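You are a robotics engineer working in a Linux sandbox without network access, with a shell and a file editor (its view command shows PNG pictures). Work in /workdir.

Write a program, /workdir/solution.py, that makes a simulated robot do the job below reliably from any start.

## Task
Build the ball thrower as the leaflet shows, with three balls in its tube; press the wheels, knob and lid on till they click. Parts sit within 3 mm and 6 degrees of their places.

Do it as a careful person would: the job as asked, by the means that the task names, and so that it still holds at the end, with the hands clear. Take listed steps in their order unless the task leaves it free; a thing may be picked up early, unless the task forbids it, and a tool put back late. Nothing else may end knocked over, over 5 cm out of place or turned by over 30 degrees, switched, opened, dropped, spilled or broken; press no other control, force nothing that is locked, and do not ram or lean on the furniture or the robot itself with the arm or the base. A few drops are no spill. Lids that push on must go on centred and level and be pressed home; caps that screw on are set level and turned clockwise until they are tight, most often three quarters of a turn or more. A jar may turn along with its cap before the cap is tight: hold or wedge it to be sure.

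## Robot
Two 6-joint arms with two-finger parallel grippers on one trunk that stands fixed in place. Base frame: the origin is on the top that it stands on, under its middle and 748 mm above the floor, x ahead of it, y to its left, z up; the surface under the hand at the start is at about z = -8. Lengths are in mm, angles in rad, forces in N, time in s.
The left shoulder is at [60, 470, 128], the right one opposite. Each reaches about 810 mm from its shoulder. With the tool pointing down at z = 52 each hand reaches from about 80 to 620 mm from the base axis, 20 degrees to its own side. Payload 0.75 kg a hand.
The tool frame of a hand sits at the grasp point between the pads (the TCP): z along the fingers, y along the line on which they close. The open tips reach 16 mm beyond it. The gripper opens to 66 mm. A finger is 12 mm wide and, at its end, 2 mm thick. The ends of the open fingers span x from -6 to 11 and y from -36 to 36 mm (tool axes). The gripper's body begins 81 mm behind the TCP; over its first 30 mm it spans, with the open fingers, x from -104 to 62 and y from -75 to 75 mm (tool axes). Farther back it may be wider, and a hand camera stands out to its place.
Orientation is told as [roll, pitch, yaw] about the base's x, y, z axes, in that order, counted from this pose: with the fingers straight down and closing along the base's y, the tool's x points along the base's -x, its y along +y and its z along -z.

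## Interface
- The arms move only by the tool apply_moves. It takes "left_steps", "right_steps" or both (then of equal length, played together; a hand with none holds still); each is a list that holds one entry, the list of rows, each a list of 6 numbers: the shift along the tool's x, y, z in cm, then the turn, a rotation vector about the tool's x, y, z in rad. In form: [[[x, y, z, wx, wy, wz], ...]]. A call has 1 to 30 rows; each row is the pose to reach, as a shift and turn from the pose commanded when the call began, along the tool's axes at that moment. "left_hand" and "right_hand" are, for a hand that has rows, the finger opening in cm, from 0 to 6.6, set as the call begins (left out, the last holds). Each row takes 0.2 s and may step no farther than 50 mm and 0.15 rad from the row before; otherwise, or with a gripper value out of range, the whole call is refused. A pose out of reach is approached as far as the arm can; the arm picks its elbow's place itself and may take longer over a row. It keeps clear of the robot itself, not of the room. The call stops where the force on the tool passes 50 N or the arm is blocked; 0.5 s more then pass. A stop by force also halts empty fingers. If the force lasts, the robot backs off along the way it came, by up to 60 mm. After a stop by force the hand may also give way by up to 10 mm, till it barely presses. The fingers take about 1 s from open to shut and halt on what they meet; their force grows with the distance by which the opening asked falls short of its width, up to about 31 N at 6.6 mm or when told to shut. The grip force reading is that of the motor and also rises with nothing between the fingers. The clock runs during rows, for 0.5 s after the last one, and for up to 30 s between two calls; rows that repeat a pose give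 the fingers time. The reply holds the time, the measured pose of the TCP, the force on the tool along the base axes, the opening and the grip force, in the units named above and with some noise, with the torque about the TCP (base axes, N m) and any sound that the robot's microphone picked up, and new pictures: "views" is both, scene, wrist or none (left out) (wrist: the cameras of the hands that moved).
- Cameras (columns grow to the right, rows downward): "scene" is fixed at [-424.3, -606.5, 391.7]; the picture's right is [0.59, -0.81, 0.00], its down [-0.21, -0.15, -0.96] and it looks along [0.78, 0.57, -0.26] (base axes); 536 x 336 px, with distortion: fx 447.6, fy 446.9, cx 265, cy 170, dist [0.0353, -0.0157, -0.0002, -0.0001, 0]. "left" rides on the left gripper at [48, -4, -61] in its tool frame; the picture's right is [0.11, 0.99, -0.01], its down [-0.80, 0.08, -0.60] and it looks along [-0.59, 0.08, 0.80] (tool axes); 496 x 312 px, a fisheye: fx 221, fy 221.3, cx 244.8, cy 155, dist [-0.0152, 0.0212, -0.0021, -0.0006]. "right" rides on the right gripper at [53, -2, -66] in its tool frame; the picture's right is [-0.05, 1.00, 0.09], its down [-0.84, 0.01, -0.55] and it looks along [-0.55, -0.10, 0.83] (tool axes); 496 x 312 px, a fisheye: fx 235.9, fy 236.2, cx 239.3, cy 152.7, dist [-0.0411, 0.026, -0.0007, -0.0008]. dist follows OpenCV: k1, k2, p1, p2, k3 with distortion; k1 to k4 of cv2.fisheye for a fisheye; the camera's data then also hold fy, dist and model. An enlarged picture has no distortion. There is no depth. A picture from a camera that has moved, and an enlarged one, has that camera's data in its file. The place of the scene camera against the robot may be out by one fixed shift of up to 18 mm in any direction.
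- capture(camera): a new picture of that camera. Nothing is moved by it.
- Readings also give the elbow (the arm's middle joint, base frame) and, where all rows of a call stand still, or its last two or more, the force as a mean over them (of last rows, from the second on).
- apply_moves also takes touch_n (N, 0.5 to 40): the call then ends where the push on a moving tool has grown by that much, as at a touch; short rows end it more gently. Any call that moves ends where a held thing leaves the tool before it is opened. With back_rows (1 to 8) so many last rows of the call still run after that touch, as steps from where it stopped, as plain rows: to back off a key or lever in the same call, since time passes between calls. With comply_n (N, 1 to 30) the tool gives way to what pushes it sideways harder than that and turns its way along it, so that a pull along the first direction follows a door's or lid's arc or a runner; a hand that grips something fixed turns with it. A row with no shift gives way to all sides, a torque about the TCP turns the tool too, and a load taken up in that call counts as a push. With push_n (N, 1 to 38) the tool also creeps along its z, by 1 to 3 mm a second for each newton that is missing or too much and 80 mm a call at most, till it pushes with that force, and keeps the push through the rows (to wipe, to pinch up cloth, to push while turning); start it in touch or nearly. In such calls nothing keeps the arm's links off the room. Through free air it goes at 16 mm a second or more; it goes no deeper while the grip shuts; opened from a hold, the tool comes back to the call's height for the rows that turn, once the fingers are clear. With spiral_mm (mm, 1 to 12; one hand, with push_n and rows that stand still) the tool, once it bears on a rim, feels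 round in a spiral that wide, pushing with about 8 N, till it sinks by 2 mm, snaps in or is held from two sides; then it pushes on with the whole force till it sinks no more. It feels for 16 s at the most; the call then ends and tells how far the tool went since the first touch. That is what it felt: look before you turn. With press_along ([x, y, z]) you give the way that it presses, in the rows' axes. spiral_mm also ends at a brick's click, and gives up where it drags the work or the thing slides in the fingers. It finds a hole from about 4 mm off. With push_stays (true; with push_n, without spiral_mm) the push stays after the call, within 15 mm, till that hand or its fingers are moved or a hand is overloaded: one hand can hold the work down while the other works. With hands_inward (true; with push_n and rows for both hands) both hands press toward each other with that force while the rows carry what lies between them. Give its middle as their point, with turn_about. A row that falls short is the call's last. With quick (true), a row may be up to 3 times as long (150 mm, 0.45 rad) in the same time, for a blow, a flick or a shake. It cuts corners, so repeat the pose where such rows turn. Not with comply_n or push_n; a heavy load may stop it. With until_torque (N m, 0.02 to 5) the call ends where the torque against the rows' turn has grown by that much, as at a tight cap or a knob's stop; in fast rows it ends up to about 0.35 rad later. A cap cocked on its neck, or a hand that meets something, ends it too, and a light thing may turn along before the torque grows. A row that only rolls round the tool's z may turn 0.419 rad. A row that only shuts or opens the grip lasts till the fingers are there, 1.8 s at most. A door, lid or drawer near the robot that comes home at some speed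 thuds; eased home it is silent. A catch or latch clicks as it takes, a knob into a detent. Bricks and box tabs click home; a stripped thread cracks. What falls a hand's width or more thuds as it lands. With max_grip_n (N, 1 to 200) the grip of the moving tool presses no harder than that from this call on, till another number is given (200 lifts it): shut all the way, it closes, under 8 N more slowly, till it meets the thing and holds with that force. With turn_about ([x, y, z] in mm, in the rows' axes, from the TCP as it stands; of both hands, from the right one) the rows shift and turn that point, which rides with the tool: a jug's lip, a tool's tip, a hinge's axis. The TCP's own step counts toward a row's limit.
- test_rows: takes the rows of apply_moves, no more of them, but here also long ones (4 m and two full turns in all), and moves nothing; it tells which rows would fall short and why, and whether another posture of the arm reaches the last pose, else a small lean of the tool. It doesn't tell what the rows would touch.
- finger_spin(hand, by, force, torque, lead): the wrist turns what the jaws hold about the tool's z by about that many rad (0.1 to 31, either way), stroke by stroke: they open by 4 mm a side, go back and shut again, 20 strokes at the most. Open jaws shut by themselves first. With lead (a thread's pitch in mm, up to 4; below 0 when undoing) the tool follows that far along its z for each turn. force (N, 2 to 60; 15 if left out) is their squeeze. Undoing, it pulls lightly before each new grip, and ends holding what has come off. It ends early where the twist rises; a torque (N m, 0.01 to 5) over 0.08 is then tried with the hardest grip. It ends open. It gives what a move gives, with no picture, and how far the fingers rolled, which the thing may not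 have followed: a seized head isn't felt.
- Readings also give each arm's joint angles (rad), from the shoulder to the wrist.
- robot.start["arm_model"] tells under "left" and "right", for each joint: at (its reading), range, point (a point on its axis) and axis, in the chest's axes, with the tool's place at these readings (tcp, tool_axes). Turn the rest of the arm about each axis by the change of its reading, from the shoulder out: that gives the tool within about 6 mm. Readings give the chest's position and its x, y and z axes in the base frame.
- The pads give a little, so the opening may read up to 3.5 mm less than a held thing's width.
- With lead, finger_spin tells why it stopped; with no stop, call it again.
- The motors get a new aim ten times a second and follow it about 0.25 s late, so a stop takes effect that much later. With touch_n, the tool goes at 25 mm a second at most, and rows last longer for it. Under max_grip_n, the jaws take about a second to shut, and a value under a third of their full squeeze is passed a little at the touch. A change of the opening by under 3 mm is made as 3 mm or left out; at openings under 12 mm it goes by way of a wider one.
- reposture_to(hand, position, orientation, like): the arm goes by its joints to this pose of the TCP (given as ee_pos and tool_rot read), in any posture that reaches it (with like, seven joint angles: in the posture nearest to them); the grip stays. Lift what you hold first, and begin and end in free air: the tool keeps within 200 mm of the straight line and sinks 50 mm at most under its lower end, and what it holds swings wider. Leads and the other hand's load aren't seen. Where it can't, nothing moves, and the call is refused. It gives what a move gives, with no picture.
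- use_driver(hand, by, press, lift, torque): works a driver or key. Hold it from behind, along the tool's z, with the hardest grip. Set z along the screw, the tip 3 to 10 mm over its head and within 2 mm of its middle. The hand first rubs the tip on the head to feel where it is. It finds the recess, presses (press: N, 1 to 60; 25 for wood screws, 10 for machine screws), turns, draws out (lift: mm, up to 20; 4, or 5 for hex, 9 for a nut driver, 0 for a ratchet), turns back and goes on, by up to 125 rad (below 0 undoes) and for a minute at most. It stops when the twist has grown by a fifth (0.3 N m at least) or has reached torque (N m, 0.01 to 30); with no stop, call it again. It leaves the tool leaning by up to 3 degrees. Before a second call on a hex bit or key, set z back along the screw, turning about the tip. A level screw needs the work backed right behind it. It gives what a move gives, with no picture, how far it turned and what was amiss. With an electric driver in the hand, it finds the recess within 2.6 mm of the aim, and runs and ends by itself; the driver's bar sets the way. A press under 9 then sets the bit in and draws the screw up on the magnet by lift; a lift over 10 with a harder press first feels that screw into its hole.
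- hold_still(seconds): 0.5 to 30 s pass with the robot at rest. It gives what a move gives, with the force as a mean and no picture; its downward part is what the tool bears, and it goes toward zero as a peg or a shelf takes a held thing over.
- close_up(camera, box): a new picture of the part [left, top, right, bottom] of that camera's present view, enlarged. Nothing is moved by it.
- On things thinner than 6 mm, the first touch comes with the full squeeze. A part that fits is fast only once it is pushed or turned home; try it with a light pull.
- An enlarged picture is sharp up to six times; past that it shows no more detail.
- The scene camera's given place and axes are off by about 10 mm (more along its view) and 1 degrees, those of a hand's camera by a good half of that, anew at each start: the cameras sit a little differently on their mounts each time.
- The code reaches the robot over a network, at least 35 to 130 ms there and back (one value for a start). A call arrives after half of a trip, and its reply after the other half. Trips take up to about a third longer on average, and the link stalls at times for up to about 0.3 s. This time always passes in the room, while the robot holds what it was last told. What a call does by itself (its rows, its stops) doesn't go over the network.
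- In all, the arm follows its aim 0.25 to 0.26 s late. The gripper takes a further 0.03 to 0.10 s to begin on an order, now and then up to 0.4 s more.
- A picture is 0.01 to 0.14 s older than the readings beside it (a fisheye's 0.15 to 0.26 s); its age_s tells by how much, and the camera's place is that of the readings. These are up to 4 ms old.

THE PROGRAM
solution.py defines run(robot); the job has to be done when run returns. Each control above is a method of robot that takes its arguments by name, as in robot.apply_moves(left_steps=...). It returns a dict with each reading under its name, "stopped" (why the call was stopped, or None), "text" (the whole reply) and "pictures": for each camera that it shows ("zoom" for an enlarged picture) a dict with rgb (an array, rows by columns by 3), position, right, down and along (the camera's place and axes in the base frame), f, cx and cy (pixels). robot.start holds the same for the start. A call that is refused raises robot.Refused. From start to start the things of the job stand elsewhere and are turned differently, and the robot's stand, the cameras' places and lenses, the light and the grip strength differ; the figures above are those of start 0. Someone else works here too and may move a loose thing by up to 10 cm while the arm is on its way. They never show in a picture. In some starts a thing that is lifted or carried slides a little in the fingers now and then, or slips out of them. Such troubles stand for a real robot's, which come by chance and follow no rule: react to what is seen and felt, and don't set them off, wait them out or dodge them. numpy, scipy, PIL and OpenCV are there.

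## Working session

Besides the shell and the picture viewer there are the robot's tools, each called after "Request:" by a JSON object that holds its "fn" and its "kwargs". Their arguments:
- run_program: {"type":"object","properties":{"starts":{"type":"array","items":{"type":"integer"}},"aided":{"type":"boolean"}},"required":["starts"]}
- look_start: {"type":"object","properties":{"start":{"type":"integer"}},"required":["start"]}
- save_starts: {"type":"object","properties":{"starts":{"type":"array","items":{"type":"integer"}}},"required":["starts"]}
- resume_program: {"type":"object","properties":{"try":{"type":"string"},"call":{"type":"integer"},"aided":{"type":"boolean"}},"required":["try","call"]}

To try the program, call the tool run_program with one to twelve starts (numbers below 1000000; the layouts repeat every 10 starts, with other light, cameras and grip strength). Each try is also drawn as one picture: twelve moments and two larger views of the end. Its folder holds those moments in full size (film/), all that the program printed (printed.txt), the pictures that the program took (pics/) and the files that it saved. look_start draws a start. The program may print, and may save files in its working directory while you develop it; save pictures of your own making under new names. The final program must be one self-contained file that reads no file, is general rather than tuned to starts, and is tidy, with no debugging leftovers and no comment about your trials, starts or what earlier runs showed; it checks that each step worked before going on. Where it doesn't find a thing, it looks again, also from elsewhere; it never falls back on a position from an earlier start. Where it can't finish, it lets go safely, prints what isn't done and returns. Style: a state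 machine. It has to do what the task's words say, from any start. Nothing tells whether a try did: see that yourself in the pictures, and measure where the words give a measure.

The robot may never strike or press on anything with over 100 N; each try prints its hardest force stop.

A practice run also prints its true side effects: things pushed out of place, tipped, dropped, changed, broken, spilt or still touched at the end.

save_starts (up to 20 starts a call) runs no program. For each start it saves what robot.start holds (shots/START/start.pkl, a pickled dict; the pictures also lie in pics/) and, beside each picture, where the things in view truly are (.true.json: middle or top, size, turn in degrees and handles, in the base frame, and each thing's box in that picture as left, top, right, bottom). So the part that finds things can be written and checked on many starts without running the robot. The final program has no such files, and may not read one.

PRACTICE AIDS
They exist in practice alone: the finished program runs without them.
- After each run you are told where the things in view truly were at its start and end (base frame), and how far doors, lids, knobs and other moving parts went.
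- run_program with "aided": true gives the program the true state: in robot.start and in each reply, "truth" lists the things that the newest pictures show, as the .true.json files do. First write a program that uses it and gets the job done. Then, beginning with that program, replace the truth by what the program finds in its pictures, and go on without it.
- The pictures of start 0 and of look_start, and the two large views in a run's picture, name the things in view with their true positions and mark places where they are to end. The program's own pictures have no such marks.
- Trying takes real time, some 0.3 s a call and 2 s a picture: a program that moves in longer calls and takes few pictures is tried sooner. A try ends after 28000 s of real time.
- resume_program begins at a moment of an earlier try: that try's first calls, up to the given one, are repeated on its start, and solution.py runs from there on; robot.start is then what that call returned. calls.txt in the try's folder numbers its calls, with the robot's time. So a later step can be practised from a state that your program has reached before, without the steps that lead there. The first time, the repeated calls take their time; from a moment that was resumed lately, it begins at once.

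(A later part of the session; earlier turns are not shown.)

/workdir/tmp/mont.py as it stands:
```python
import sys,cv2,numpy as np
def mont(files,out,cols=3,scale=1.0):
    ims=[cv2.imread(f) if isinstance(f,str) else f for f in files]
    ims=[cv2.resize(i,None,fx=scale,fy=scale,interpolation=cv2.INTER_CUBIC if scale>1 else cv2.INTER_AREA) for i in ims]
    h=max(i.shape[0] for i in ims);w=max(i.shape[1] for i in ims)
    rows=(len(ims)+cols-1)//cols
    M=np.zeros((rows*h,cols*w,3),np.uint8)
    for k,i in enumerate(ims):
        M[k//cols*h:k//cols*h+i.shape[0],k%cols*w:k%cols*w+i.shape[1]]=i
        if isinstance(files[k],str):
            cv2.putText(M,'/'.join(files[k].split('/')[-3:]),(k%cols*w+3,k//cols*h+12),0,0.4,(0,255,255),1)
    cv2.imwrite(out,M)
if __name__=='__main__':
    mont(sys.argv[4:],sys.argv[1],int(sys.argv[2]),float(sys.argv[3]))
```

```bash
cd /workdir && cat src/i_job.py tmp/tail_log.py tmp/dev.py tmp/t1.py; ls runs | tail -30; ls runs/012_start20 runs/012_start20/pics
```

```text
# ---------------------------------------------------------------- the job, as a state machine

VIEWPOINTS = [(300, 470, -1.57), (170, 370, -0.8), (420, 370, -1.9), (290, 300, -1.3), (130, 230, -0.35),
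              (380, 210, -2.1), (170, 90, -0.5), (300, 130, -1.4), (250, 60, 0.1)]
PATIENCE = 6


class Job:
    """Each state is a method that gives the next state, or raises Trouble."""

    def __init__(self, robot):
        self.robot = robot
        self.arms = [Arm(robot, hand) for hand in ("left", "right")]
        self.bench = Bench([arm.chain for arm in self.arms])
        self.todo, self.calibrated, self.rounds, self.setbacks = leaflet_steps(), False, 0, 0
        self.arm = self.thing = self.hold = self.held = self.place = self.turned = self.clicks = None

    def run(self):
        state = self.survey
        while state:
            try:
                state = state()
            except (Trouble, self.robot.Refused) as trouble:
                print("Trouble:", trouble)
                self.setbacks += 1
                state = self.recover if self.setbacks < PATIENCE + 3 else None
        print("Not done: " + ", ".join(step.kind.name for step in self.todo) if self.todo else "The ball thrower is built.")

    # ---- helpers

    @property
    def step(self):
        return self.todo[0]

    def travel(self, arm, goal):
        points, load = hand_points(arm.opening), self.thing if arm is self.arm and self.held is not None else None
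        if load:
            points = np.r_[points, apply(self.held, load.skin)]
        arm.move(*route(arm, goal, points, self.bench.obstacles(but=load)))

    def park(self, arm):
        goal = tool_pose((300, arm.side * 470, 250), -arm.side * np.pi / 2)
        if norm(gap(goal, arm.tool) * (1, 1, 1, 100, 100, 100)) > 30:
            self.travel(arm, goal)

    def viewpoints(self, arm):
        """Poses to look over the table from, other ones in each round and always well above the things."""
        aside = 40 * min(self.rounds, 1) * np.array([np.cos(2.4 * self.rounds), np.sin(2.4 * self.rounds)])
        for x, y, yaw in VIEWPOINTS:
            goal = tool_pose((x + aside[0], arm.side * (y + aside[1]), 250 if y > 150 else 215), arm.side * (yaw + aside[0] / 100))
            while clearance(apply(goal, hand_points(WIDE)), self.bench.obstacles()) < 35 and goal[2, 3] < 340:
                goal = raised(goal, 20)
            if goal[2, 3] < 340:
                yield arm.chain.within_reach(goal)

    def inspect_load(self):
        """Looks at how the thing sits in the fingers."""
        arm, thing = self.arm, self.thing
        shot = arm.look()
        if abs(arm.opening + 2 - self.hold.width) > 5:
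            raise Trouble(f"the {thing.kind.name} is not in the fingers")
        thing.frame, axes = arm.tool @ self.held, np.kron(np.eye(2), arm.tool[:3, :3])
        prior = axes @ stiffness((3, 1, 2), (0.005, 0.015, 0.001 if thing.kind.round else 0.015)) @ axes.T
        Fit([shot], thing, prior, [self.bench.base, *self.bench.parts(but=thing)], (12, 6, 3, 2))
        self.held = inverse(arm.tool) @ thing.frame
        return shot

    def sight_seat(self):
        """Where the held part has to go, as its own hand's camera sees it."""
        base = self.bench.sight(self.inspect_load())
        if not base:
            raise Trouble("the base is not where it was")
        seat = raised(base.frame @ pose(self.step.seat * base.scale) @ self.turned, self.step.fall * base.scale)
        return flat_pose(*seat[:3, 3], yaw_of(self.thing.frame if self.thing.kind.round else seat))

    def work_down(self, goal, point, above):
        """Eases a part that has entered its socket down to its seat, with a little wiggling where it sticks."""
        for attempt in range(14):
            if above < 1.5:
                break
            wiggle = min(attempt, 3) * np.array([0.8 * np.cos(2.4 * attempt), 0.8 * np.sin(2.4 * attempt), 0, 0, 0, 0.006 * (-1) ** attempt])
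            self.arm.sink(nudged(goal, wiggle), above - 5)
            above = self.arm.miss(goal, point)[2]
        return above

    def let_go(self):
        arm, thing = self.arm, self.thing
        arm.move(arm.tool)
        thing.frame, self.held = arm.tool @ self.held, None
        arm.grip(self.hold.opening)
        arm.move(raised(arm.tool, self.finger_depth() + 12), stride=8)

    def finger_depth(self):
        thing = self.thing
        return apply(thing.frame, thing.skin)[:, 2].max() - apply(thing.frame @ self.hold.frame, TIPS)[2]

    # ---- states

    def survey(self):
        bench, shots = self.bench, []
        for arm in self.arms:
            self.park(arm)
            arm.grip(WIDE)
        for arm in self.arms:
            if not self.calibrated:
                arm.chain.find_camera(self.robot.capture(camera=arm.hand)["pictures"][arm.hand], arm.opening)
            for goal in self.viewpoints(arm):
                self.travel(arm, goal)
                shots.append(arm.look())
            self.park(arm)
        self.rounds += 1
        if not (bench.relocate(shots) if self.calibrated else bench.calibrate(shots)):
            raise Trouble("the base was not found")
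        self.calibrated = True
        bench.find_parts(shots, [HOLDER] + [step.kind for step in self.todo])
        return self.choose

    def choose(self):
        if not self.todo:
            return self.finish
        bench, step, plans = self.bench, self.step, []
        seat = raised(bench.seat(step), step.fall * bench.scale)
        things = [thing for thing in bench.loose if thing.kind is step.kind]
        if not things:
            raise Trouble(f"no {step.kind.name} was found")
        for thing in things:
            direct = best_transfer(self.arms, thing, thing.frame, seat, bench.obstacles(but=thing))
            plans.append((direct.cost, direct, None))
        for thing in things if min(plan[0] for plan in plans) > 7 else ():
            obstacles = bench.obstacles(but=thing)
            for place in free_places(thing, bench.table, [chain.shoulder for chain in bench.chains], obstacles):
                first = best_transfer(self.arms, thing, thing.frame, place, obstacles)
                if first.cost < HOPELESS:
                    plans.append((4 + first.cost + best_transfer(self.arms, thing, place, seat, obstacles).cost, first, first.goal))
        cost, transfer, self.place = min(plans, key=lambda plan: plan[0])
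        if cost > HOPELESS:
            raise Trouble(f"there is no way to bring the {step.kind.name} to its place")
        self.arm, self.thing, self.hold, self.turned = transfer.arm, transfer.thing, transfer.hold, inverse(seat) @ transfer.goal
        self.thing.frame = transfer.start
        return self.approach

    def approach(self):
        arm, thing, kind = self.arm, self.thing, self.thing.kind
        others = [self.bench.block, *self.bench.parts(but=thing)]
        self.park(next(other for other in self.arms if other is not arm))
        self.travel(arm, raised(thing.frame @ self.hold.frame, self.finger_depth() + 45))
        arm.grip(self.hold.opening, 2)
        for look in range(4):
            shot, before = arm.look(), thing.middle
            Fit([shot], thing, stiffness((8, 8, 1.5), (0.005, 0.005, 0.001 if kind.round else 0.1)), others, (14, 8, 4, 2))
            if agreement([shot], thing, others) < SURE[kind]:
                break
            if look and norm(thing.middle - before) < 2.5:
                return self.grasp
            arm.move(raised(thing.frame @ self.hold.frame, self.finger_depth() + 14))
        raise Trouble(f"the {kind.name} is not where it was")

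    def grasp(self):
        arm, thing = self.arm, self.thing
        goal, depth = thing.frame @ self.hold.frame, self.finger_depth()
        arm.hover(goal, PINCH, depth + 4)
        if arm.lower(goal, PINCH, depth, 0) > 4 and arm.lower(goal, PINCH, arm.miss(goal, PINCH)[2] - 6, 0) > 4:
            raise Trouble(f"the fingers did not get round the {thing.kind.name}")
        arm.grip(0, 7, max_grip_n=12 if thing.kind is BALL else 200)
        askew = gap(inverse(thing.frame @ self.hold.frame) @ arm.tool, np.eye(4)) * (1, 0, 1, 0, 1, 0)
        self.held, self.clicks = inverse(self.hold.frame @ pose(askew[:3], askew[3:])), arm.clicks
        arm.move(raised(arm.tool, 30), stride=12)
        self.inspect_load()
        return self.seat if self.place is None else self.set_down

    def set_down(self):
        arm, goal = self.arm, self.place @ inverse(self.held)
        self.travel(arm, raised(goal, 30))
        self.inspect_load()
        goal, point = self.place @ inverse(self.held), self.held[:3, 3]
        arm.hover(goal, point, 8)
        arm.lower(goal, point, 4, -4)
        self.let_go()
        return self.choose

    def seat(self):
        arm, step, bench = self.arm, self.step, self.bench
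        entry = step.entry * bench.scale
        self.travel(arm, raised(bench.seat(step) @ self.turned, step.fall * bench.scale + entry + 30) @ inverse(self.held))
        seat, search = self.sight_seat(), SocketSearch(step.kind, arm.tool)
        for _ in range(6):
            arm.move(raised(seat, entry + 12) @ inverse(self.held))
            seat = self.sight_seat()
            for peck in range(6):
                x, y, yaw = search.best()
                goal, point = nudged(seat, np.array([x, y, 0, 0, 0, yaw])) @ inverse(self.held), self.held[:3, 3]
                if peck:
                    arm.sink(goal, entry + 12, entry + 8, entry + 4)
                else:
                    arm.hover(goal, point, entry + 4)
                above = arm.lower(goal, point, entry, 0 if step.fall else -3)
                if above < entry - 3.5 and self.work_down(goal, point, above) < 3 + step.clicks * 3:
                    self.let_go()
                    return self.press if step.clicks else self.check
                search.rule_out(arm.miss(seat @ inverse(self.held), point)[[0, 1, 3]])
                miss = arm.miss(goal, point)
                arm.sink(goal, entry + 4, entry + 12)
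                arm.trim(point, 0.5 * miss)
        raise Trouble(f"the {step.kind.name} does not go in")

    def press(self):
        arm, kind = self.arm, self.step.kind
        if arm.clicks == self.clicks:
            arm.grip(0.45 * self.hold.width)
            goal = shifted(arm.tool, self.thing.world(UP * kind.size[2]) - apply(arm.tool, TIPS))
            arm.hover(goal, TIPS, 6)
            arm.lower(goal, TIPS, 2, -3)
            touch = arm.tool
            for force in range(10, 62, 5):
                arm.push(touch, TIPS, force)
                if arm.clicks > self.clicks or arm.load > 39:
                    break
            arm.push(touch, TIPS, 0)
        if arm.clicks == self.clicks:
            raise Trouble(f"the {kind.name} did not click")
        return self.check

    def check(self):
        arm, thing, step, bench = self.arm, self.thing, self.step, self.bench
        arm.move(raised(thing.frame @ self.hold.frame, self.finger_depth() + 25), **{arm.hand + "_hand": WIDE / 10})
        thing.frame = bench.seat(step) @ self.turned
        shot, others = arm.look(), [bench.base, *bench.parts(but=thing)]
        base = bench.sight(shot) or bench.base
        thing.frame = seat = base.frame @ pose(step.seat * base.scale) @ self.turned
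        Fit([shot], thing, stiffness((4, 4, 2), (0.02, 0.02, 0.001 if step.kind.round else 0.05)), others, (10, 5, 3, 2))
        off = norm(thing.middle - apply(seat, UP * step.kind.size[2] * base.scale / 2))
        if not step.clicks and (agreement([shot], thing, others) < 0.6 * SURE[step.kind] or off > (8 if step.fall else 3.5)):
            raise Trouble(f"the {step.kind.name} does not sit in its place")
        bench.loose.remove(thing)
        bench.fitted.append(self.todo.pop(0))
        self.setbacks = 0
        return self.choose

    def recover(self):
        arm = self.arm
        if arm:
            if self.held is not None:
                self.held = None
                arm.grip(self.hold.opening)
            arm.move(arm.chain.within_reach(raised(arm.tool, 60)), stride=15)
        return self.survey if self.setbacks < PATIENCE else self.finish

    def finish(self):
        for arm in self.arms:
            self.park(arm)


def run(robot):
    Job(robot).run()


# ======== development only: logging ========
import pickle,time,traceback
np.set_printoptions(precision=1,suppress=True,linewidth=250)
LOGF=open('log.txt','w');DEV=dict(n=0,job=None,truth={},shots=[],pic=0,state='',fit=None,snaps=[])
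def fmt(x):
    if isinstance(x,np.ndarray): return '['+' '.join(fmt(float(v)) for v in x.ravel())+']'
    if isinstance(x,float): return ('%.1f'%x).replace('0.','.') if abs(x)<1 else '%.1f'%x if abs(x)<20 else '%.0f'%x
    return str(x)
def log(*a): print(DEV['n'],*map(fmt,a),file=LOGF,flush=True)
def mrad(g): return np.r_[g[:3],g[3:]*1000]
def snap(name,view,bodies,others=()):
    z=2;im=cv2.resize(np.clip(view.rgb,0,255).astype(np.uint8)[:,:,::-1],None,fx=z,fy=z,interpolation=cv2.INTER_CUBIC)
    for b in bodies:
        o=Outline(view,b,[x for x in list(bodies)+list(others) if x is not b],4)
        for p,e in zip((view.project(b.world(o.local))+.5)*z-.5,o.either): cv2.circle(im,(int(p[0]*16),int(p[1]*16)),12,(255,0,255) if e else (0,255,255),-1,cv2.LINE_AA,4)
    cv2.imwrite(f'd{view.n:04d}_{name}.jpg',im,[1,85])
class Spy:
    def __init__(s,r): s.r=r;s.start=r.start;s.Refused=r.Refused
    def __getattr__(s,name):
        def f(**k):
            r=getattr(s.r,name)(**k);DEV['n']+=1;DEV['last']=r
            txt=[l for l in r['text'].split('\n') if l and not l.startswith(('left_','right_','t:','chest','left j','right j'))]
            if txt and name=='apply_moves': log('  TEXT',DEV['state'],txt)
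            for t in r.get('truth') or []:
                if 'leaflet' in t['name']: continue
                old=DEV['truth'].setdefault(t['name'],[]);c=np.array(t['centre']);j=DEV['job']
                if j and j.held is not None and j.thing.kind.name in t['name'].split()[-1:]+['battery'*('battery' in t['name'])]:
                    d=c-apply(j.arm.tool@j.held,UP*j.thing.kind.size[2]/2*j.thing.scale)
                    if norm(d)<25: DEV['heldtruth']=(j.arm.tool[:3,:3].T@d,t['tilt']);continue
                if not any(norm(c-o)<6 for o in old):
                    if len(old)>={'wheel motor':2,'green throwing wheel':2,'yellow practice ball':3}.get(t['name'],1) and DEV['state'] not in('check',): log('  MOVED',t['name'],c,'tilt',t['tilt'],'from',min(old,key=lambda o:norm(c-o)))
                    old.append(c)
            return r
        return f
def wrap_(cls,name,after=None,before=None):
    old=getattr(cls,name)
    def new(s,*a,**k):
        if before: before(s,*a,**k)
        r=old(s,*a,**k)
        if after: after(s,r,*a,**k)
        return r
    setattr(cls,name,new)
def _look(s,r):
    j=DEV['job'];r.n=DEV['n'];p=dict(DEV['last']['pictures'][s.hand]);p['rgb']=None
    DEV['shots'].append(dict(n=r.n,hand=s.hand,pic=p,read=r.read,opening=s.opening,truth=DEV['last'].get('truth'),state=DEV['state'],offsets=s.chain.offsets,mount=s.chain.mount,round=j.rounds,
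        base=j.bench.base.frame,scale=j.bench.scale,done=len(j.bench.fitted),loose=[(t.kind.name,t.frame,t is j.thing) for t in j.bench.loose],held=j.held))
wrap_(Arm,'look',_look)
wrap_(Arm,'lower',lambda s,r,g,p,e,f:log('  lower',s.miss(g,p)*(1,1,1,1000),'entry',float(e),'F',float(s.load)))
wrap_(Arm,'push',lambda s,r,g,p,f:log('  push',f,s.miss(g,p)[:3],np.array(s.reply[s.hand+'_force'])) if f>=25 else None)
wrap_(Job,'work_down',lambda s,r,g,p,a:log('  work',float(a),'->',s.arm.miss(g,p)[:3],np.array(s.arm.reply[s.arm.hand+'_force'])) if a>=1.5 else None)
wrap_(SocketSearch,'best',lambda s,r:DEV.update(guess=r))
wrap_(Job,'sight_seat',lambda s,r:DEV.update(seat=r))
def _letgo(s):
    if DEV['state']=='seat': g=gap(s.arm.tool@s.held,DEV['seat']);R=s.arm.tool[:3,:3].T;B=s.bench.base.frame[:3,:3].T;log(' SEATED',s.thing.kind.name,'tool',R@g[:3],'base',B@g[:3],g[3:]*1000)
wrap_(Job,'let_go',before=_letgo)
def _fit0(s,views,body,*a,**k): s.f0=body.frame
def _fit(s,r,views,body,prior,others=(),*a,**k):
    if DEV['state']=='survey' or len(views)!=1 or DEV.get('quiet'): return
    R=views[0].fingers[0].frame[:3,:3].T;g=gap(body.frame,s.f0);name=body.kind.name if isinstance(body,Thing) else 'base'
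    log('  fit',name,R@g[:3],R@g[3:]*1000,'%.2f'%s.share,s.count,'agree %.2f'%agreement(views,body,others) if name!='base' else '',*(DEV.pop('heldtruth',())))
    if name!='base': snap(DEV['state']+'_'+name,views[0],[body],others)
wrap_(Fit,'__init__',_fit,_fit0)
def _enter(name):
    def f(s,*a): DEV['state']=name
    return f
for _n in('survey','choose','approach','grasp','set_down','seat','press','check','recover','finish'): wrap_(Job,_n,before=_enter(_n))
wrap_(Job,'survey',lambda s,r:log('SURVEY %.3f'%s.bench.scale,s.bench.base.frame[:3,3],*[t.kind.name+fmt(t.middle) for t in s.bench.loose]))
wrap_(Job,'choose',lambda s,r:log('==',s.thing.kind.name,s.arm.hand,'relay '+fmt(s.place[:3,3]) if s.place is not None else '','lean %.2f'%np.arccos(-s.hold.frame[2,2]),'t',time.time()-DEV['t0']) if s.todo else None)
_print=print
def print(*a,**k):
    _print(*a,**k)
    if 'file' not in k: log('PRINT',DEV['state'],*a)
def run(robot):
    DEV['t0']=time.time();DEV['job']=Job(Spy(robot))
    try: DEV['job'].run()
    finally:
        st={k:v for k,v in robot.start.items()};pickle.dump((DEV['shots'],st),open('log.pkl','wb'));log('END',time.time()-DEV['t0'])
import os
os.environ['OMP_NUM_THREADS']='1';os.environ['OPENBLAS_NUM_THREADS']='1'
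import glob,sys,pickle,time,json,os
sys.path.insert(0,'/workdir/tmp')
from mont import mont
for _f in sorted(glob.glob('/workdir/src/[a-y]_*.py')): exec(compile(open(_f).read(),_f,'exec'))
np.set_printoptions(precision=2,suppress=True,linewidth=200)
def draw(view,bodies,others=(),z=2,density=3,crop=None):
    im=cv2.resize(np.clip(view.rgb,0,255).astype(np.uint8)[:,:,::-1],None,fx=z,fy=z,interpolation=cv2.INTER_CUBIC)
    allp=[]
    for b in bodies:
        o=Outline(view,b,[x for x in list(bodies)+list(others) if x is not b],density)
        P=(view.project(b.world(o.local))+.5)*z-.5;allp.append(P)
        for p,e in zip(P,o.either):
            cv2.circle(im,(int(p[0]*16),int(p[1]*16)),12,(255,0,255) if e else (0,255,255),-1,cv2.LINE_AA,4)
    if crop and len(allp[0]):
        P=allp[0];c=(P.min(0)+P.max(0))/2;h=max((P.max(0)-P.min(0)).max()/2+10*z,40)
        im=cv2.resize(cv2.getRectSubPix(im,(int(2*h),int(2*h)),tuple(map(float,c))),(crop,crop),interpolation=cv2.INTER_AREA)
    return im
def tframe(t): return flat_pose(t['centre'][0],t['centre'][1],t['foot_top_z'][0],np.radians(t['yaw']))
from scipy.spatial.transform import Rotation as Ro
def toolpose(r,h):
    T=np.eye(4);T[:3,:3]=Ro.from_euler('xyz',r[h+'_tool_rot']).as_matrix()@np.diag([-1,1,-1.]);T[:3,3]=r[h+'_ee_pos'];return T
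def paramfit(build,P,items,free,spans,sig=3.,verbose=True,density=5):
    """items: dicts with views, body, prior, anchor, others, arg"""
    P=dict(P);P0=dict(P)
    for span in spans:
        n=len(free);H=np.eye(n)/sig**2;g=np.array([(P0[k]-P[k])/sig**2 for k in free]);back=[];cache={};allr=[]
        for it in items:
            arg=it.get('arg',())
            if arg not in cache: cache[arg]=(build(P,*arg),[build({**P,k:P[k]+1e-6} ,*arg) for k in free])
            S,SP=cache[arg];b=it['body'];b.solids=S;A=[];B=[];sh=[];st=[]
            for vi,v in enumerate(it['views']):
                o=Outline(v,b,it['others'][vi] if 'others' in it else (),density)
                if len(o.local)<5: continue
                sp=density*max(norm(v.eye-b.frame[:3,3]),60)/v.focal[0]/b.scale;le=b.local(v.eye)
                pts=b.world(o.local);px=v.project(pts)
                slope=np.einsum('nkc,nc->nk',v.project(pts[:,None]+.01*np.eye(3))-px[:,None],o.across)/.01
                E0=[s.edges(le,sp)[0] for s in S];cols=[]
                for Sp in SP:
                    E=[]
                    for s0,s,e0 in zip(S,Sp,E0):
                        same=all(np.array_equal(getattr(s,a,0),getattr(s0,a,0)) for a in('corners','rings','origin','radius'))
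                        e=e0 if same else s.edges(le,sp)[0]
                        E.append(e if e.shape==e0.shape else e0)
                    d=(np.vstack(E)[o.index]-o.local)/1e-6;d[norm(d)>50]=0
                    cols.append(((d*b.scale@b.frame[:3,:3].T)*slope).sum(1))
                A.append(np.c_[slope,np.cross(pts-b.frame[:3,3],slope)]);B.append(np.array(cols).T);s_,t_=o.search(px,span);sh.append(s_);st.append(t_)
            if not A: continue
            A=np.vstack(A);B=np.vstack(B);sh=np.concatenate(sh);st=np.concatenate(st)
            w=np.clip((st-1)/6,0,1)/(1+(sh/max(.8,.5*span))**2)**2/max(1,.3*span)**2;allr.append(sh[st>3])
            Haa=A.T@(A*w[:,None])+it['prior'];Hab=A.T@(B*w[:,None]);ga=A.T@(w*sh)+it['prior']@gap(it['anchor'],b.frame)
            Hi=np.linalg.inv(Haa);H+=B.T@(B*w[:,None])-Hab.T@Hi@Hab;g+=B.T@(w*sh)-Hab.T@Hi@ga;back.append((b,Hi,Hab,ga))
        d=np.linalg.solve(H,g)
        for k,x in zip(free,d): P[k]+=x
        for b,Hi,Hab,ga in back: b.frame=nudged(b.frame,Hi@(ga-Hab@d))
        allr=np.concatenate(allr)
        if verbose: print(span,'med',np.median(np.abs(allr)).round(3),'in1',(np.abs(allr)<1).mean().round(3),flush=True)
    sd=np.sqrt(np.diag(np.linalg.inv(H)))
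    print(', '.join(f'{k}={P[k]:.2f}'+(f'(±{s:.1f})' if s>.15 else '') for k,s in zip(free,sd)))
    for it in items: it['body'].solids=build(P,*it.get('arg',()))
    return P
KINDS={k.name:k for k in(CHUTE,MOTOR,WHEEL,RAMP,GUARD,KNOB,BATTERY,TUBE,BALL,LID,HOLDER)}
def kind_of(name):
    return BATTERY if 'battery' in name else KINDS.get(name.split()[-1])
class Run:
    def __init__(s,name):
        s.dir=glob.glob(f'/workdir/runs/{name}')[0];s.S,s.start=pickle.load(open(s.dir+'/log.pkl','rb'))
        s.chains={h:Chain(s.start,h) for h in('left','right')}
        for d in s.S: s.chains[d['hand']].offsets,s.chains[d['hand']].mount=d['offsets'],d['mount']
    def shot(s,d):
        v=Shot({**d['pic'],'rgb':cv2.imread(f"{s.dir}/pics/{d['n']:03d}_{d['hand']}.png")[:,:,::-1]},s.chains[d['hand']],d['read'],d['opening']);v.n=d['n'];return v
    def bench(s,d):
        b=Bench(list(s.chains.values()));b.base.frame,b.base.scale=d['base'],d['scale'];b.fitted=leaflet_steps()[:d['done']];th=None
        for n,f,me in d['loose']:
            b.loose.append(Thing(KINDS[n],f,b.scale));th=b.loose[-1] if me else th
        return b,th
    def survey(s,rnd=0):
        D=[d for d in s.S if d['state']=='survey' and d['round']==rnd];nxt=s.S[min([d is D[-1] for d in s.S].index(True)+1,len(s.S)-1)]
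        T={(t['name'],tuple(t['centre'])):t for d in D for t in d['truth'] or []}
        return [s.shot(d) for d in D],s.bench(nxt)[0],list(T.values())
from dev import *
ims=[]
for name,k in(('012_start21',HOLDER),('012_start20',HOLDER),('012_start23',BATTERY)):
    R=Run(name);shots,b,T=R.survey();t=[t for t in T if kind_of(t['name']) is k][0];print(name,t['centre'],t['yaw'],t['size'])
    b.loose=[x for x in b.loose if x.kind in(WHEEL,BALL,GUARD,RAMP,LID)];oth=[b.block,STAND]+b.parts()
    for sc,th in candidates(shots,k,b.table,b.scale,oth,4): print('  %.2f'%sc,th.middle,np.degrees(yaw_of(th.frame)).round())
    th=Thing(k,tframe(t),b.scale);near=best_views(shots,th.world(around(30,10,(0,20))),oth,4);sc,th=match(near,k,[th.frame],b.scale,oth,8);print('  true %.2f'%sc,th.middle,[round(agreement([v],th,oth),2) for v in near])
    ims+=[draw(v,[th],oth,crop=300) for v in near]
cv2.imwrite('/workdir/tmp/m.png',np.vstack([np.hstack(ims[i:i+4]) for i in range(0,len(ims),4)]))
003_start0
004_start0
005_start0
006_start1
006_start4
006_start7
007_start10
007_start13
007_start20
007_start21
007_start22
007_start23
007_start25
007_start26
007_start27
007_start28
007_start29
007_start4
008_start21
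009_start23
009_start28
010_start21
010_start28
010_start29
011_start21
011_start28
012_start20
012_start21
012_start23
012_start28
runs/012_start20:
calls.txt
d0076_approach_chute.jpg
d0079_approach_chute.jpg
d0099_grasp_chute.jpg
d0103_seat_chute.jpg
d0106_seat_chute.jpg
d0125_check_chute.jpg
film
film.png
log.pkl
log.txt
pics
printed.txt
solution.py

runs/012_start20/pics:
000_left.json
000_left.png
000_right.json
000_right.png
000_scene.json
000_scene.png
009_left.json
009_left.png
012_left.json
012_left.png
016_left.json
016_left.png
020_left.json
020_left.png
023_left.json
023_left.png
027_left.json
027_left.png
032_left.json
032_left.png
037_left.json
037_left.png
041_left.json
041_left.png
046_left.json
046_left.png
050_right.json
050_right.png
053_right.json
053_right.png
057_right.json
057_right.png
061_right.json
061_right.png
064_right.json
064_right.png
068_right.json
068_right.png
073_right.json
073_right.png
078_right.json
078_right.png
082_right.json
082_right.png
087_right.json
087_right.png
095_left.json
095_left.png
098_left.json
098_left.png
121_left.json
121_left.png
125_left.json
125_left.png
129_left.json
129_left.png
150_left.json
150_left.png
158_left.json
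158_left.png
161_left.json
161_left.png
165_left.json
165_left.png
168_left.json
168_left.png
171_left.json
171_left.png
176_left.json
176_left.png
180_left.json
180_left.png
184_left.json
184_left.png
188_left.json
188_left.png
194_right.json
194_right.png
197_right.json
197_right.png
200_right.json
200_right.png
203_right.json
203_right.png
207_right.json
207_right.png
211_right.json
211_right.png
215_right.json
215_right.png
219_right.json
219_right.png
223_right.json
223_right.png
233_left.json
233_left.png
236_left.json
236_left.png
239_left.json
239_left.png
243_left.json
243_left.png
246_left.json
246_left.png
250_left.json
250_left.png
254_left.json
254_left.png
258_left.json
258_left.png
262_left.json
262_left.png
267_right.json
267_right.png
270_right.json
270_right.png
274_right.json
274_right.png
277_right.json
277_right.png
280_right.json
280_right.png
284_right.json
284_right.png
289_right.json
289_right.png
292_right.json
292_right.png
296_right.json
296_right.png
306_left.json
306_left.png
309_left.json
309_left.png
312_left.json
312_left.png
315_left.json
315_left.png
318_left.json
318_left.png
323_left.json
323_left.png
327_left.json
327_left.png
330_left.json
330_left.png
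334_left.json
334_left.png
340_right.json
340_right.png
343_right.json
343_right.png
346_right.json
346_right.png
349_right.json
349_right.png
352_right.json
352_right.png
356_right.json
356_right.png
361_right.json
361_right.png
364_right.json
364_right.png
368_right.json
368_right.png
378_left.json
378_left.png
381_left.json
381_left.png
384_left.json
384_left.png
387_left.json
387_left.png
390_left.json
390_left.png
394_left.json
394_left.png
399_left.json
399_left.png
402_left.json
402_left.png
406_left.json
406_left.png
410_right.json
410_right.png
413_right.json
413_right.png
416_right.json
416_right.png
419_right.json
419_right.png
423_right.json
423_right.png
427_right.json
427_right.png
431_right.json
431_right.png
434_right.json
434_right.png
438_right.json
438_right.png
447_left.json
447_left.png
450_left.json
450_left.png
453_left.json
453_left.png
456_left.json
456_left.png
459_left.json
459_left.png
463_left.json
463_left.png
467_left.json
467_left.png
471_left.json
471_left.png
475_left.json
475_left.png
480_right.json
480_right.png
483_right.json
483_right.png
486_right.json
486_right.png
489_right.json
489_right.png
492_right.json
492_right.png
496_right.json
496_right.png
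501_right.json
501_right.png
504_right.json
504_right.png
508_right.json
508_right.png
```

```bash
cd /workdir && head -30 runs/012_start20/calls.txt; cat runs/012_start20/log.txt | cut -c1-260; cat runs/012_start20/pics/009_left.json | head -c 700; ls -la start0/pics
```

```text
1 4.6 s apply_moves
2 5.6 s apply_moves
3 7.1 s apply_moves
4 11.7 s apply_moves
5 12.7 s apply_moves
6 14.2 s apply_moves
7 14.3 s capture
8 15.9 s apply_moves
9 16.7 s apply_moves
10 16.8 s capture
11 20.1 s apply_moves
12 20.9 s apply_moves
13 21.0 s capture
14 24.8 s apply_moves
15 25.7 s apply_moves
16 25.8 s capture
17 28.6 s apply_moves
18 29.4 s apply_moves
19 29.6 s capture
20 33.2 s apply_moves
21 34.0 s apply_moves
22 34.2 s capture
23 38.8 s apply_moves
24 40.2 s apply_moves
25 41.1 s apply_moves
26 41.2 s capture
27 45.9 s apply_moves
28 47.1 s apply_moves
29 47.9 s apply_moves
30 48.0 s capture
72 SURVEY 1.066 [301 39 -5.9] wheel[269 -233 2.7] wheel[387 -189 3.5] ball[379 269 26] ball[402 333 25] ball[411 375 25] guard[489 -220 39] ramp[186 430 22] lid[243 282 4.2] battery[382 -255 21] chute[79 226 16.0] motor[168 -283 26] motor[151 -183 26] tube[260
72 == chute left  lean 0.12 t 152
76   fit chute [.5 -.1 1.6] [1.2 -.3 .6] 1.00 130 agree 0.89
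79   fit chute [-.4 .2 .6] [1.8 -.5 .2] 1.00 160 agree 0.85
95   lower [-.3 -.1 1.1 4.2] entry 25 F 1.6
97   MOVED white ball chute [81 228 45] tilt 0 from [82 229 13.0]
99   fit chute [-.5 .2 .0] [.5 -3.2 -7.5] 0.96 199 agree 0.57 [-.5 3.4 .8] 0
100   MOVED white ball chute [305 35 84] tilt 0 from [81 228 45]
103   fit chute [-.0 -.0 -.0] [.1 1.7 .6] 1.00 208 agree 0.41 [4.6 4.5 1.9] 0
103   fit base [-.5 -.1 .5] [-5.2 2.6 .2] 0.93 152 
106   fit chute [.1 -.0 .0] [-.1 -.3 .2] 1.00 209 agree 0.23 [5.2 4.2 1.7] 0
106   fit base [-.0 -.2 .6] [-3.8 3.8 -3.3] 0.93 153 
119   lower [.3 -1.2 .8 -4.5] entry 8.5 F .8
119  SEATED chute tool [-1.0 .4 -.9] base [1.1 .4 .8] [-2.4 -3.2 -5.0]
121   MOVED white ball chute [305 32 45] tilt 0 from [305 35 84]
125   fit base [.1 -.1 .6] [-4.2 4.0 1.9] 0.93 274  [4.9 3.9 1.3] 0
125   fit chute [-.2 -.1 -.9] [13.8 -3.0 4.3] 0.99 146 agree -0.02
125 PRINT check Trouble: the chute does not sit in its place
193 SURVEY 1.066 [302 39 -5.9] wheel[268 -233 2.5] wheel[387 -189 3.2] ball[378 270 26] ball[402 333 25] ball[411 375 24] guard[489 -220 40] ramp[186 430 22] lid[243 282 3.9] battery[382 -255 21] motor[168 -283 26] motor[151 -183 26] tube[260 396 63] knob[168 
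193 PRINT choose Trouble: no chute was found
261 SURVEY 1.066 [302 40 -5.9] wheel[268 -233 2.8] wheel[388 -189 3.3] ball[379 269 25] ball[402 333 25] ball[411 375 25] guard[489 -219 40] ramp[186 430 22] lid[244 282 3.7] battery[382 -256 22] motor[151 -183 25] motor[168 -283 26] tube[260 396 63] knob[168 
261 PRINT choose Trouble: no chute was found
329 SURVEY 1.066 [302 40 -5.9] wheel[268 -232 3.2] wheel[388 -189 3.6] ball[378 269 26] ball[402 333 26] ball[412 375 25] guard[489 -219 39] ramp[187 430 22] lid[244 282 3.7] battery[382 -255 21] motor[151 -183 26] motor[168 -282 26] tube[260 396 63] knob[169 
329 PRINT choose Trouble: no chute was found
395 SURVEY 1.066 [301 39 -5.9] wheel[269 -233 2.8] wheel[387 -189 3.6] ball[378 270 25] ball[401 334 26] ball[411 375 24] guard[489 -220 39] ramp[186 431 22] lid[243 282 3.9] battery[382 -256 21] motor[168 -283 26] motor[151 -183 26] tube[260 397 63] knob[168 
395 PRINT choose Trouble: no chute was found
463 SURVEY 1.066 [302 40 -5.9] wheel[268 -233 3.2] wheel[388 -189 3.0] ball[379 269 25] ball[402 333 25] ball[412 374 25] guard[489 -220 40] ramp[187 430 22] lid[244 282 3.7] battery[382 -256 22] motor[151 -183 26] motor[168 -282 26] tube[260 396 63] knob[169 
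463 PRINT choose Trouble: no chute was found
465 PRINT finish Not done: chute, motor, motor, wheel, wheel, ramp, guard, knob, battery, tube, ball, ball, ball, lid
465 END 848
{"position": [297.8, 525.8, 317.4], "right": [0.9983, -0.0046, 0.059], "down": [-0.0406, -0.7796, 0.625], "along": [0.0431, -0.6263, -0.7784], "f": 231.1, "cx": 251.8, "cy": 157.3, "fy": 231.4, "dist": [0.031, 0.0286, -0.003, -0.0007], "model": "fisheye", "age_s": 0.206}total 728
drwxr-xr-x 2 agent agent   4096 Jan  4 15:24 .
drwxr-xr-x 3 agent agent   4096 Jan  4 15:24 ..
-rw-r--r-- 1 agent agent    272 Jan  1  1970 000_left.json
-rw-r--r-- 1 agent agent 222524 Jan  1  1970 000_left.png
-rw-r--r-- 1 agent agent    273 Jan  1  1970 000_right.json
-rw-r--r-- 1 agent agent 220287 Jan  1  1970 000_right.png
-rw-r--r-- 1 agent agent    277 Jan  1  1970 000_scene.json
-rw-r--r-- 1 agent agent 275397 Jan  1  1970 000_scene.png
```

View /workdir/runs/012_start20/film.png

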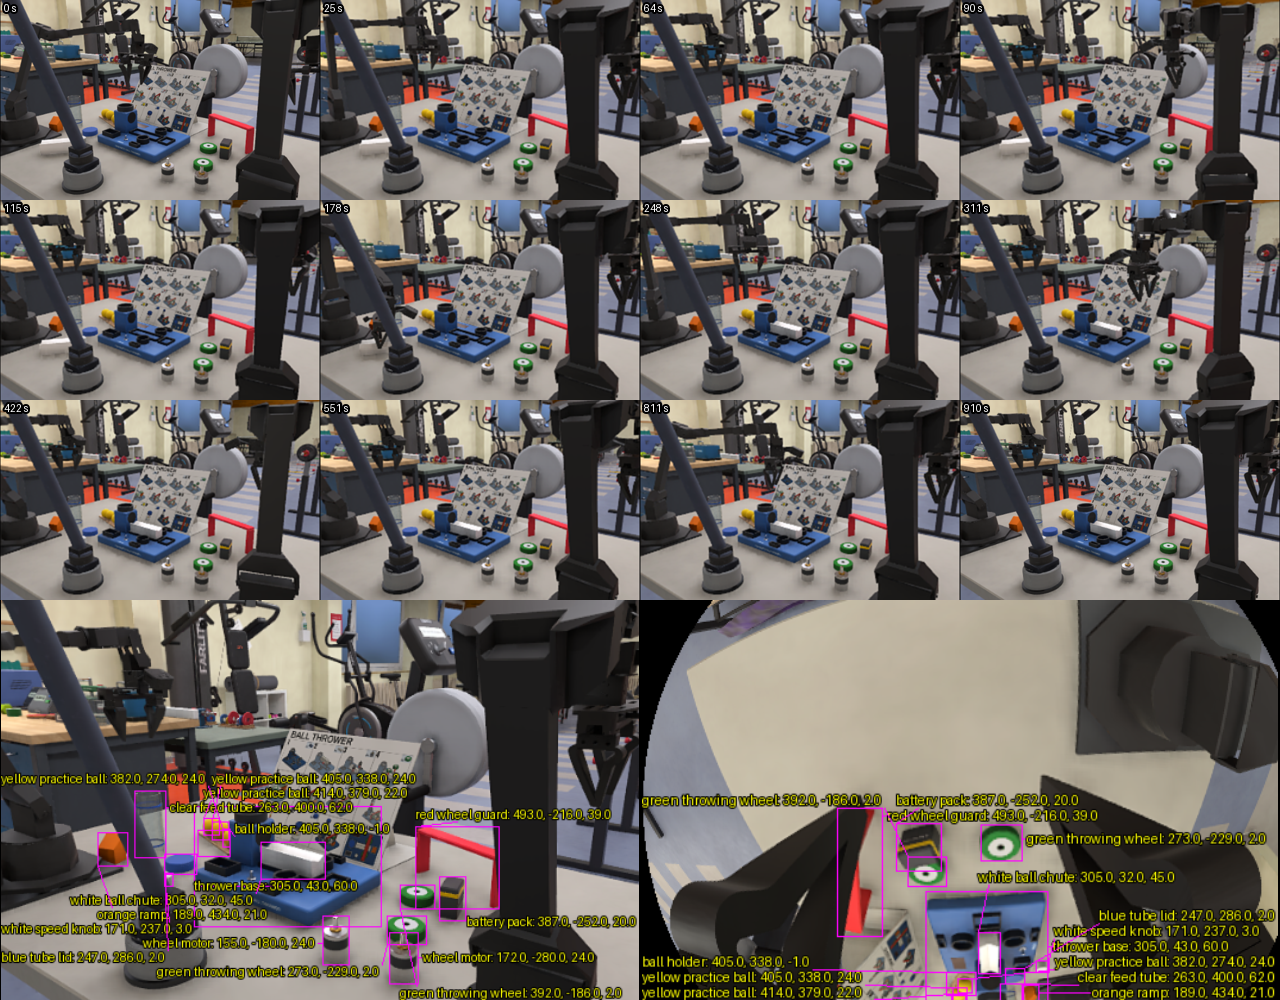

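```bash
cd /workdir && python3 - <<'E'
s=open('tmp/dev.py').read()
s=s.replace("""        for d in s.S: s.chains""","""        caps=[int(l.split()[0]) for l in open(s.dir+'/calls.txt') if 'capture' in l]
        fs=sorted([f for f in glob.glob(s.dir+'/pics/*.png') if '/000_' not in f],key=lambda f:int(os.path.basename(f).split('_')[0]))
        s.files=dict(zip(caps[::-1],fs[::-1]))
        for d in s.S: s.chains""")
s=s.replace("""cv2.imread(f"{s.dir}/pics/{d['n']:03d}_{d['hand']}.png")""","cv2.imread(s.files[d['n']])")
open('tmp/dev.py','w').write(s)
E
cd tmp && python3 t1.py
```

```text
012_start21 [376.0, 310.0, 3.0] -98.0 [194.0, 48.0, 14.0]
  0.23 [ 381.38 -577.78    2.8 ] 3.0
  0.22 [ 479.58 -577.59    3.93] -2.0
  0.59 [379.17 319.36   3.14] 82.0
  0.42 [ 577.12 -636.03    3.86] 123.0
  true 0.57 [378.94 319.28   3.04] [np.float64(0.53), np.float64(0.66), np.float64(0.52), np.float64(0.57)]
012_start20 [405.0, 338.0, -1.0] -110.0 [189.0, 47.0, 13.0]
  0.51 [401.82 321.81   0.16] 70.0
  0.51 [409.15 344.07   0.49] 70.0
  0.12 [ 244.31 -611.43    0.44] -180.0
  0.10 [ 298.93 -611.01    0.78] 0.0
  true 0.51 [409.31 344.04   0.09] [np.float64(0.57), np.float64(0.5), np.float64(0.54), np.float64(0.46)]
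012_start23 [112.0, 345.0, 19.0] -118.0 [44.0, 26.0, 48.0]
  0.41 [112.03 345.6   18.48] 61.0
  0.22 [462.51 -90.57  20.93] 86.0
  0.32 [472.26  12.04  17.46] 44.0
  0.26 [118.13 342.37  19.14] 37.0
  true 0.41 [112.04 345.6   18.48] [np.float64(0.16), np.float64(0.22), np.float64(0.5), np.float64(0.63)]
```

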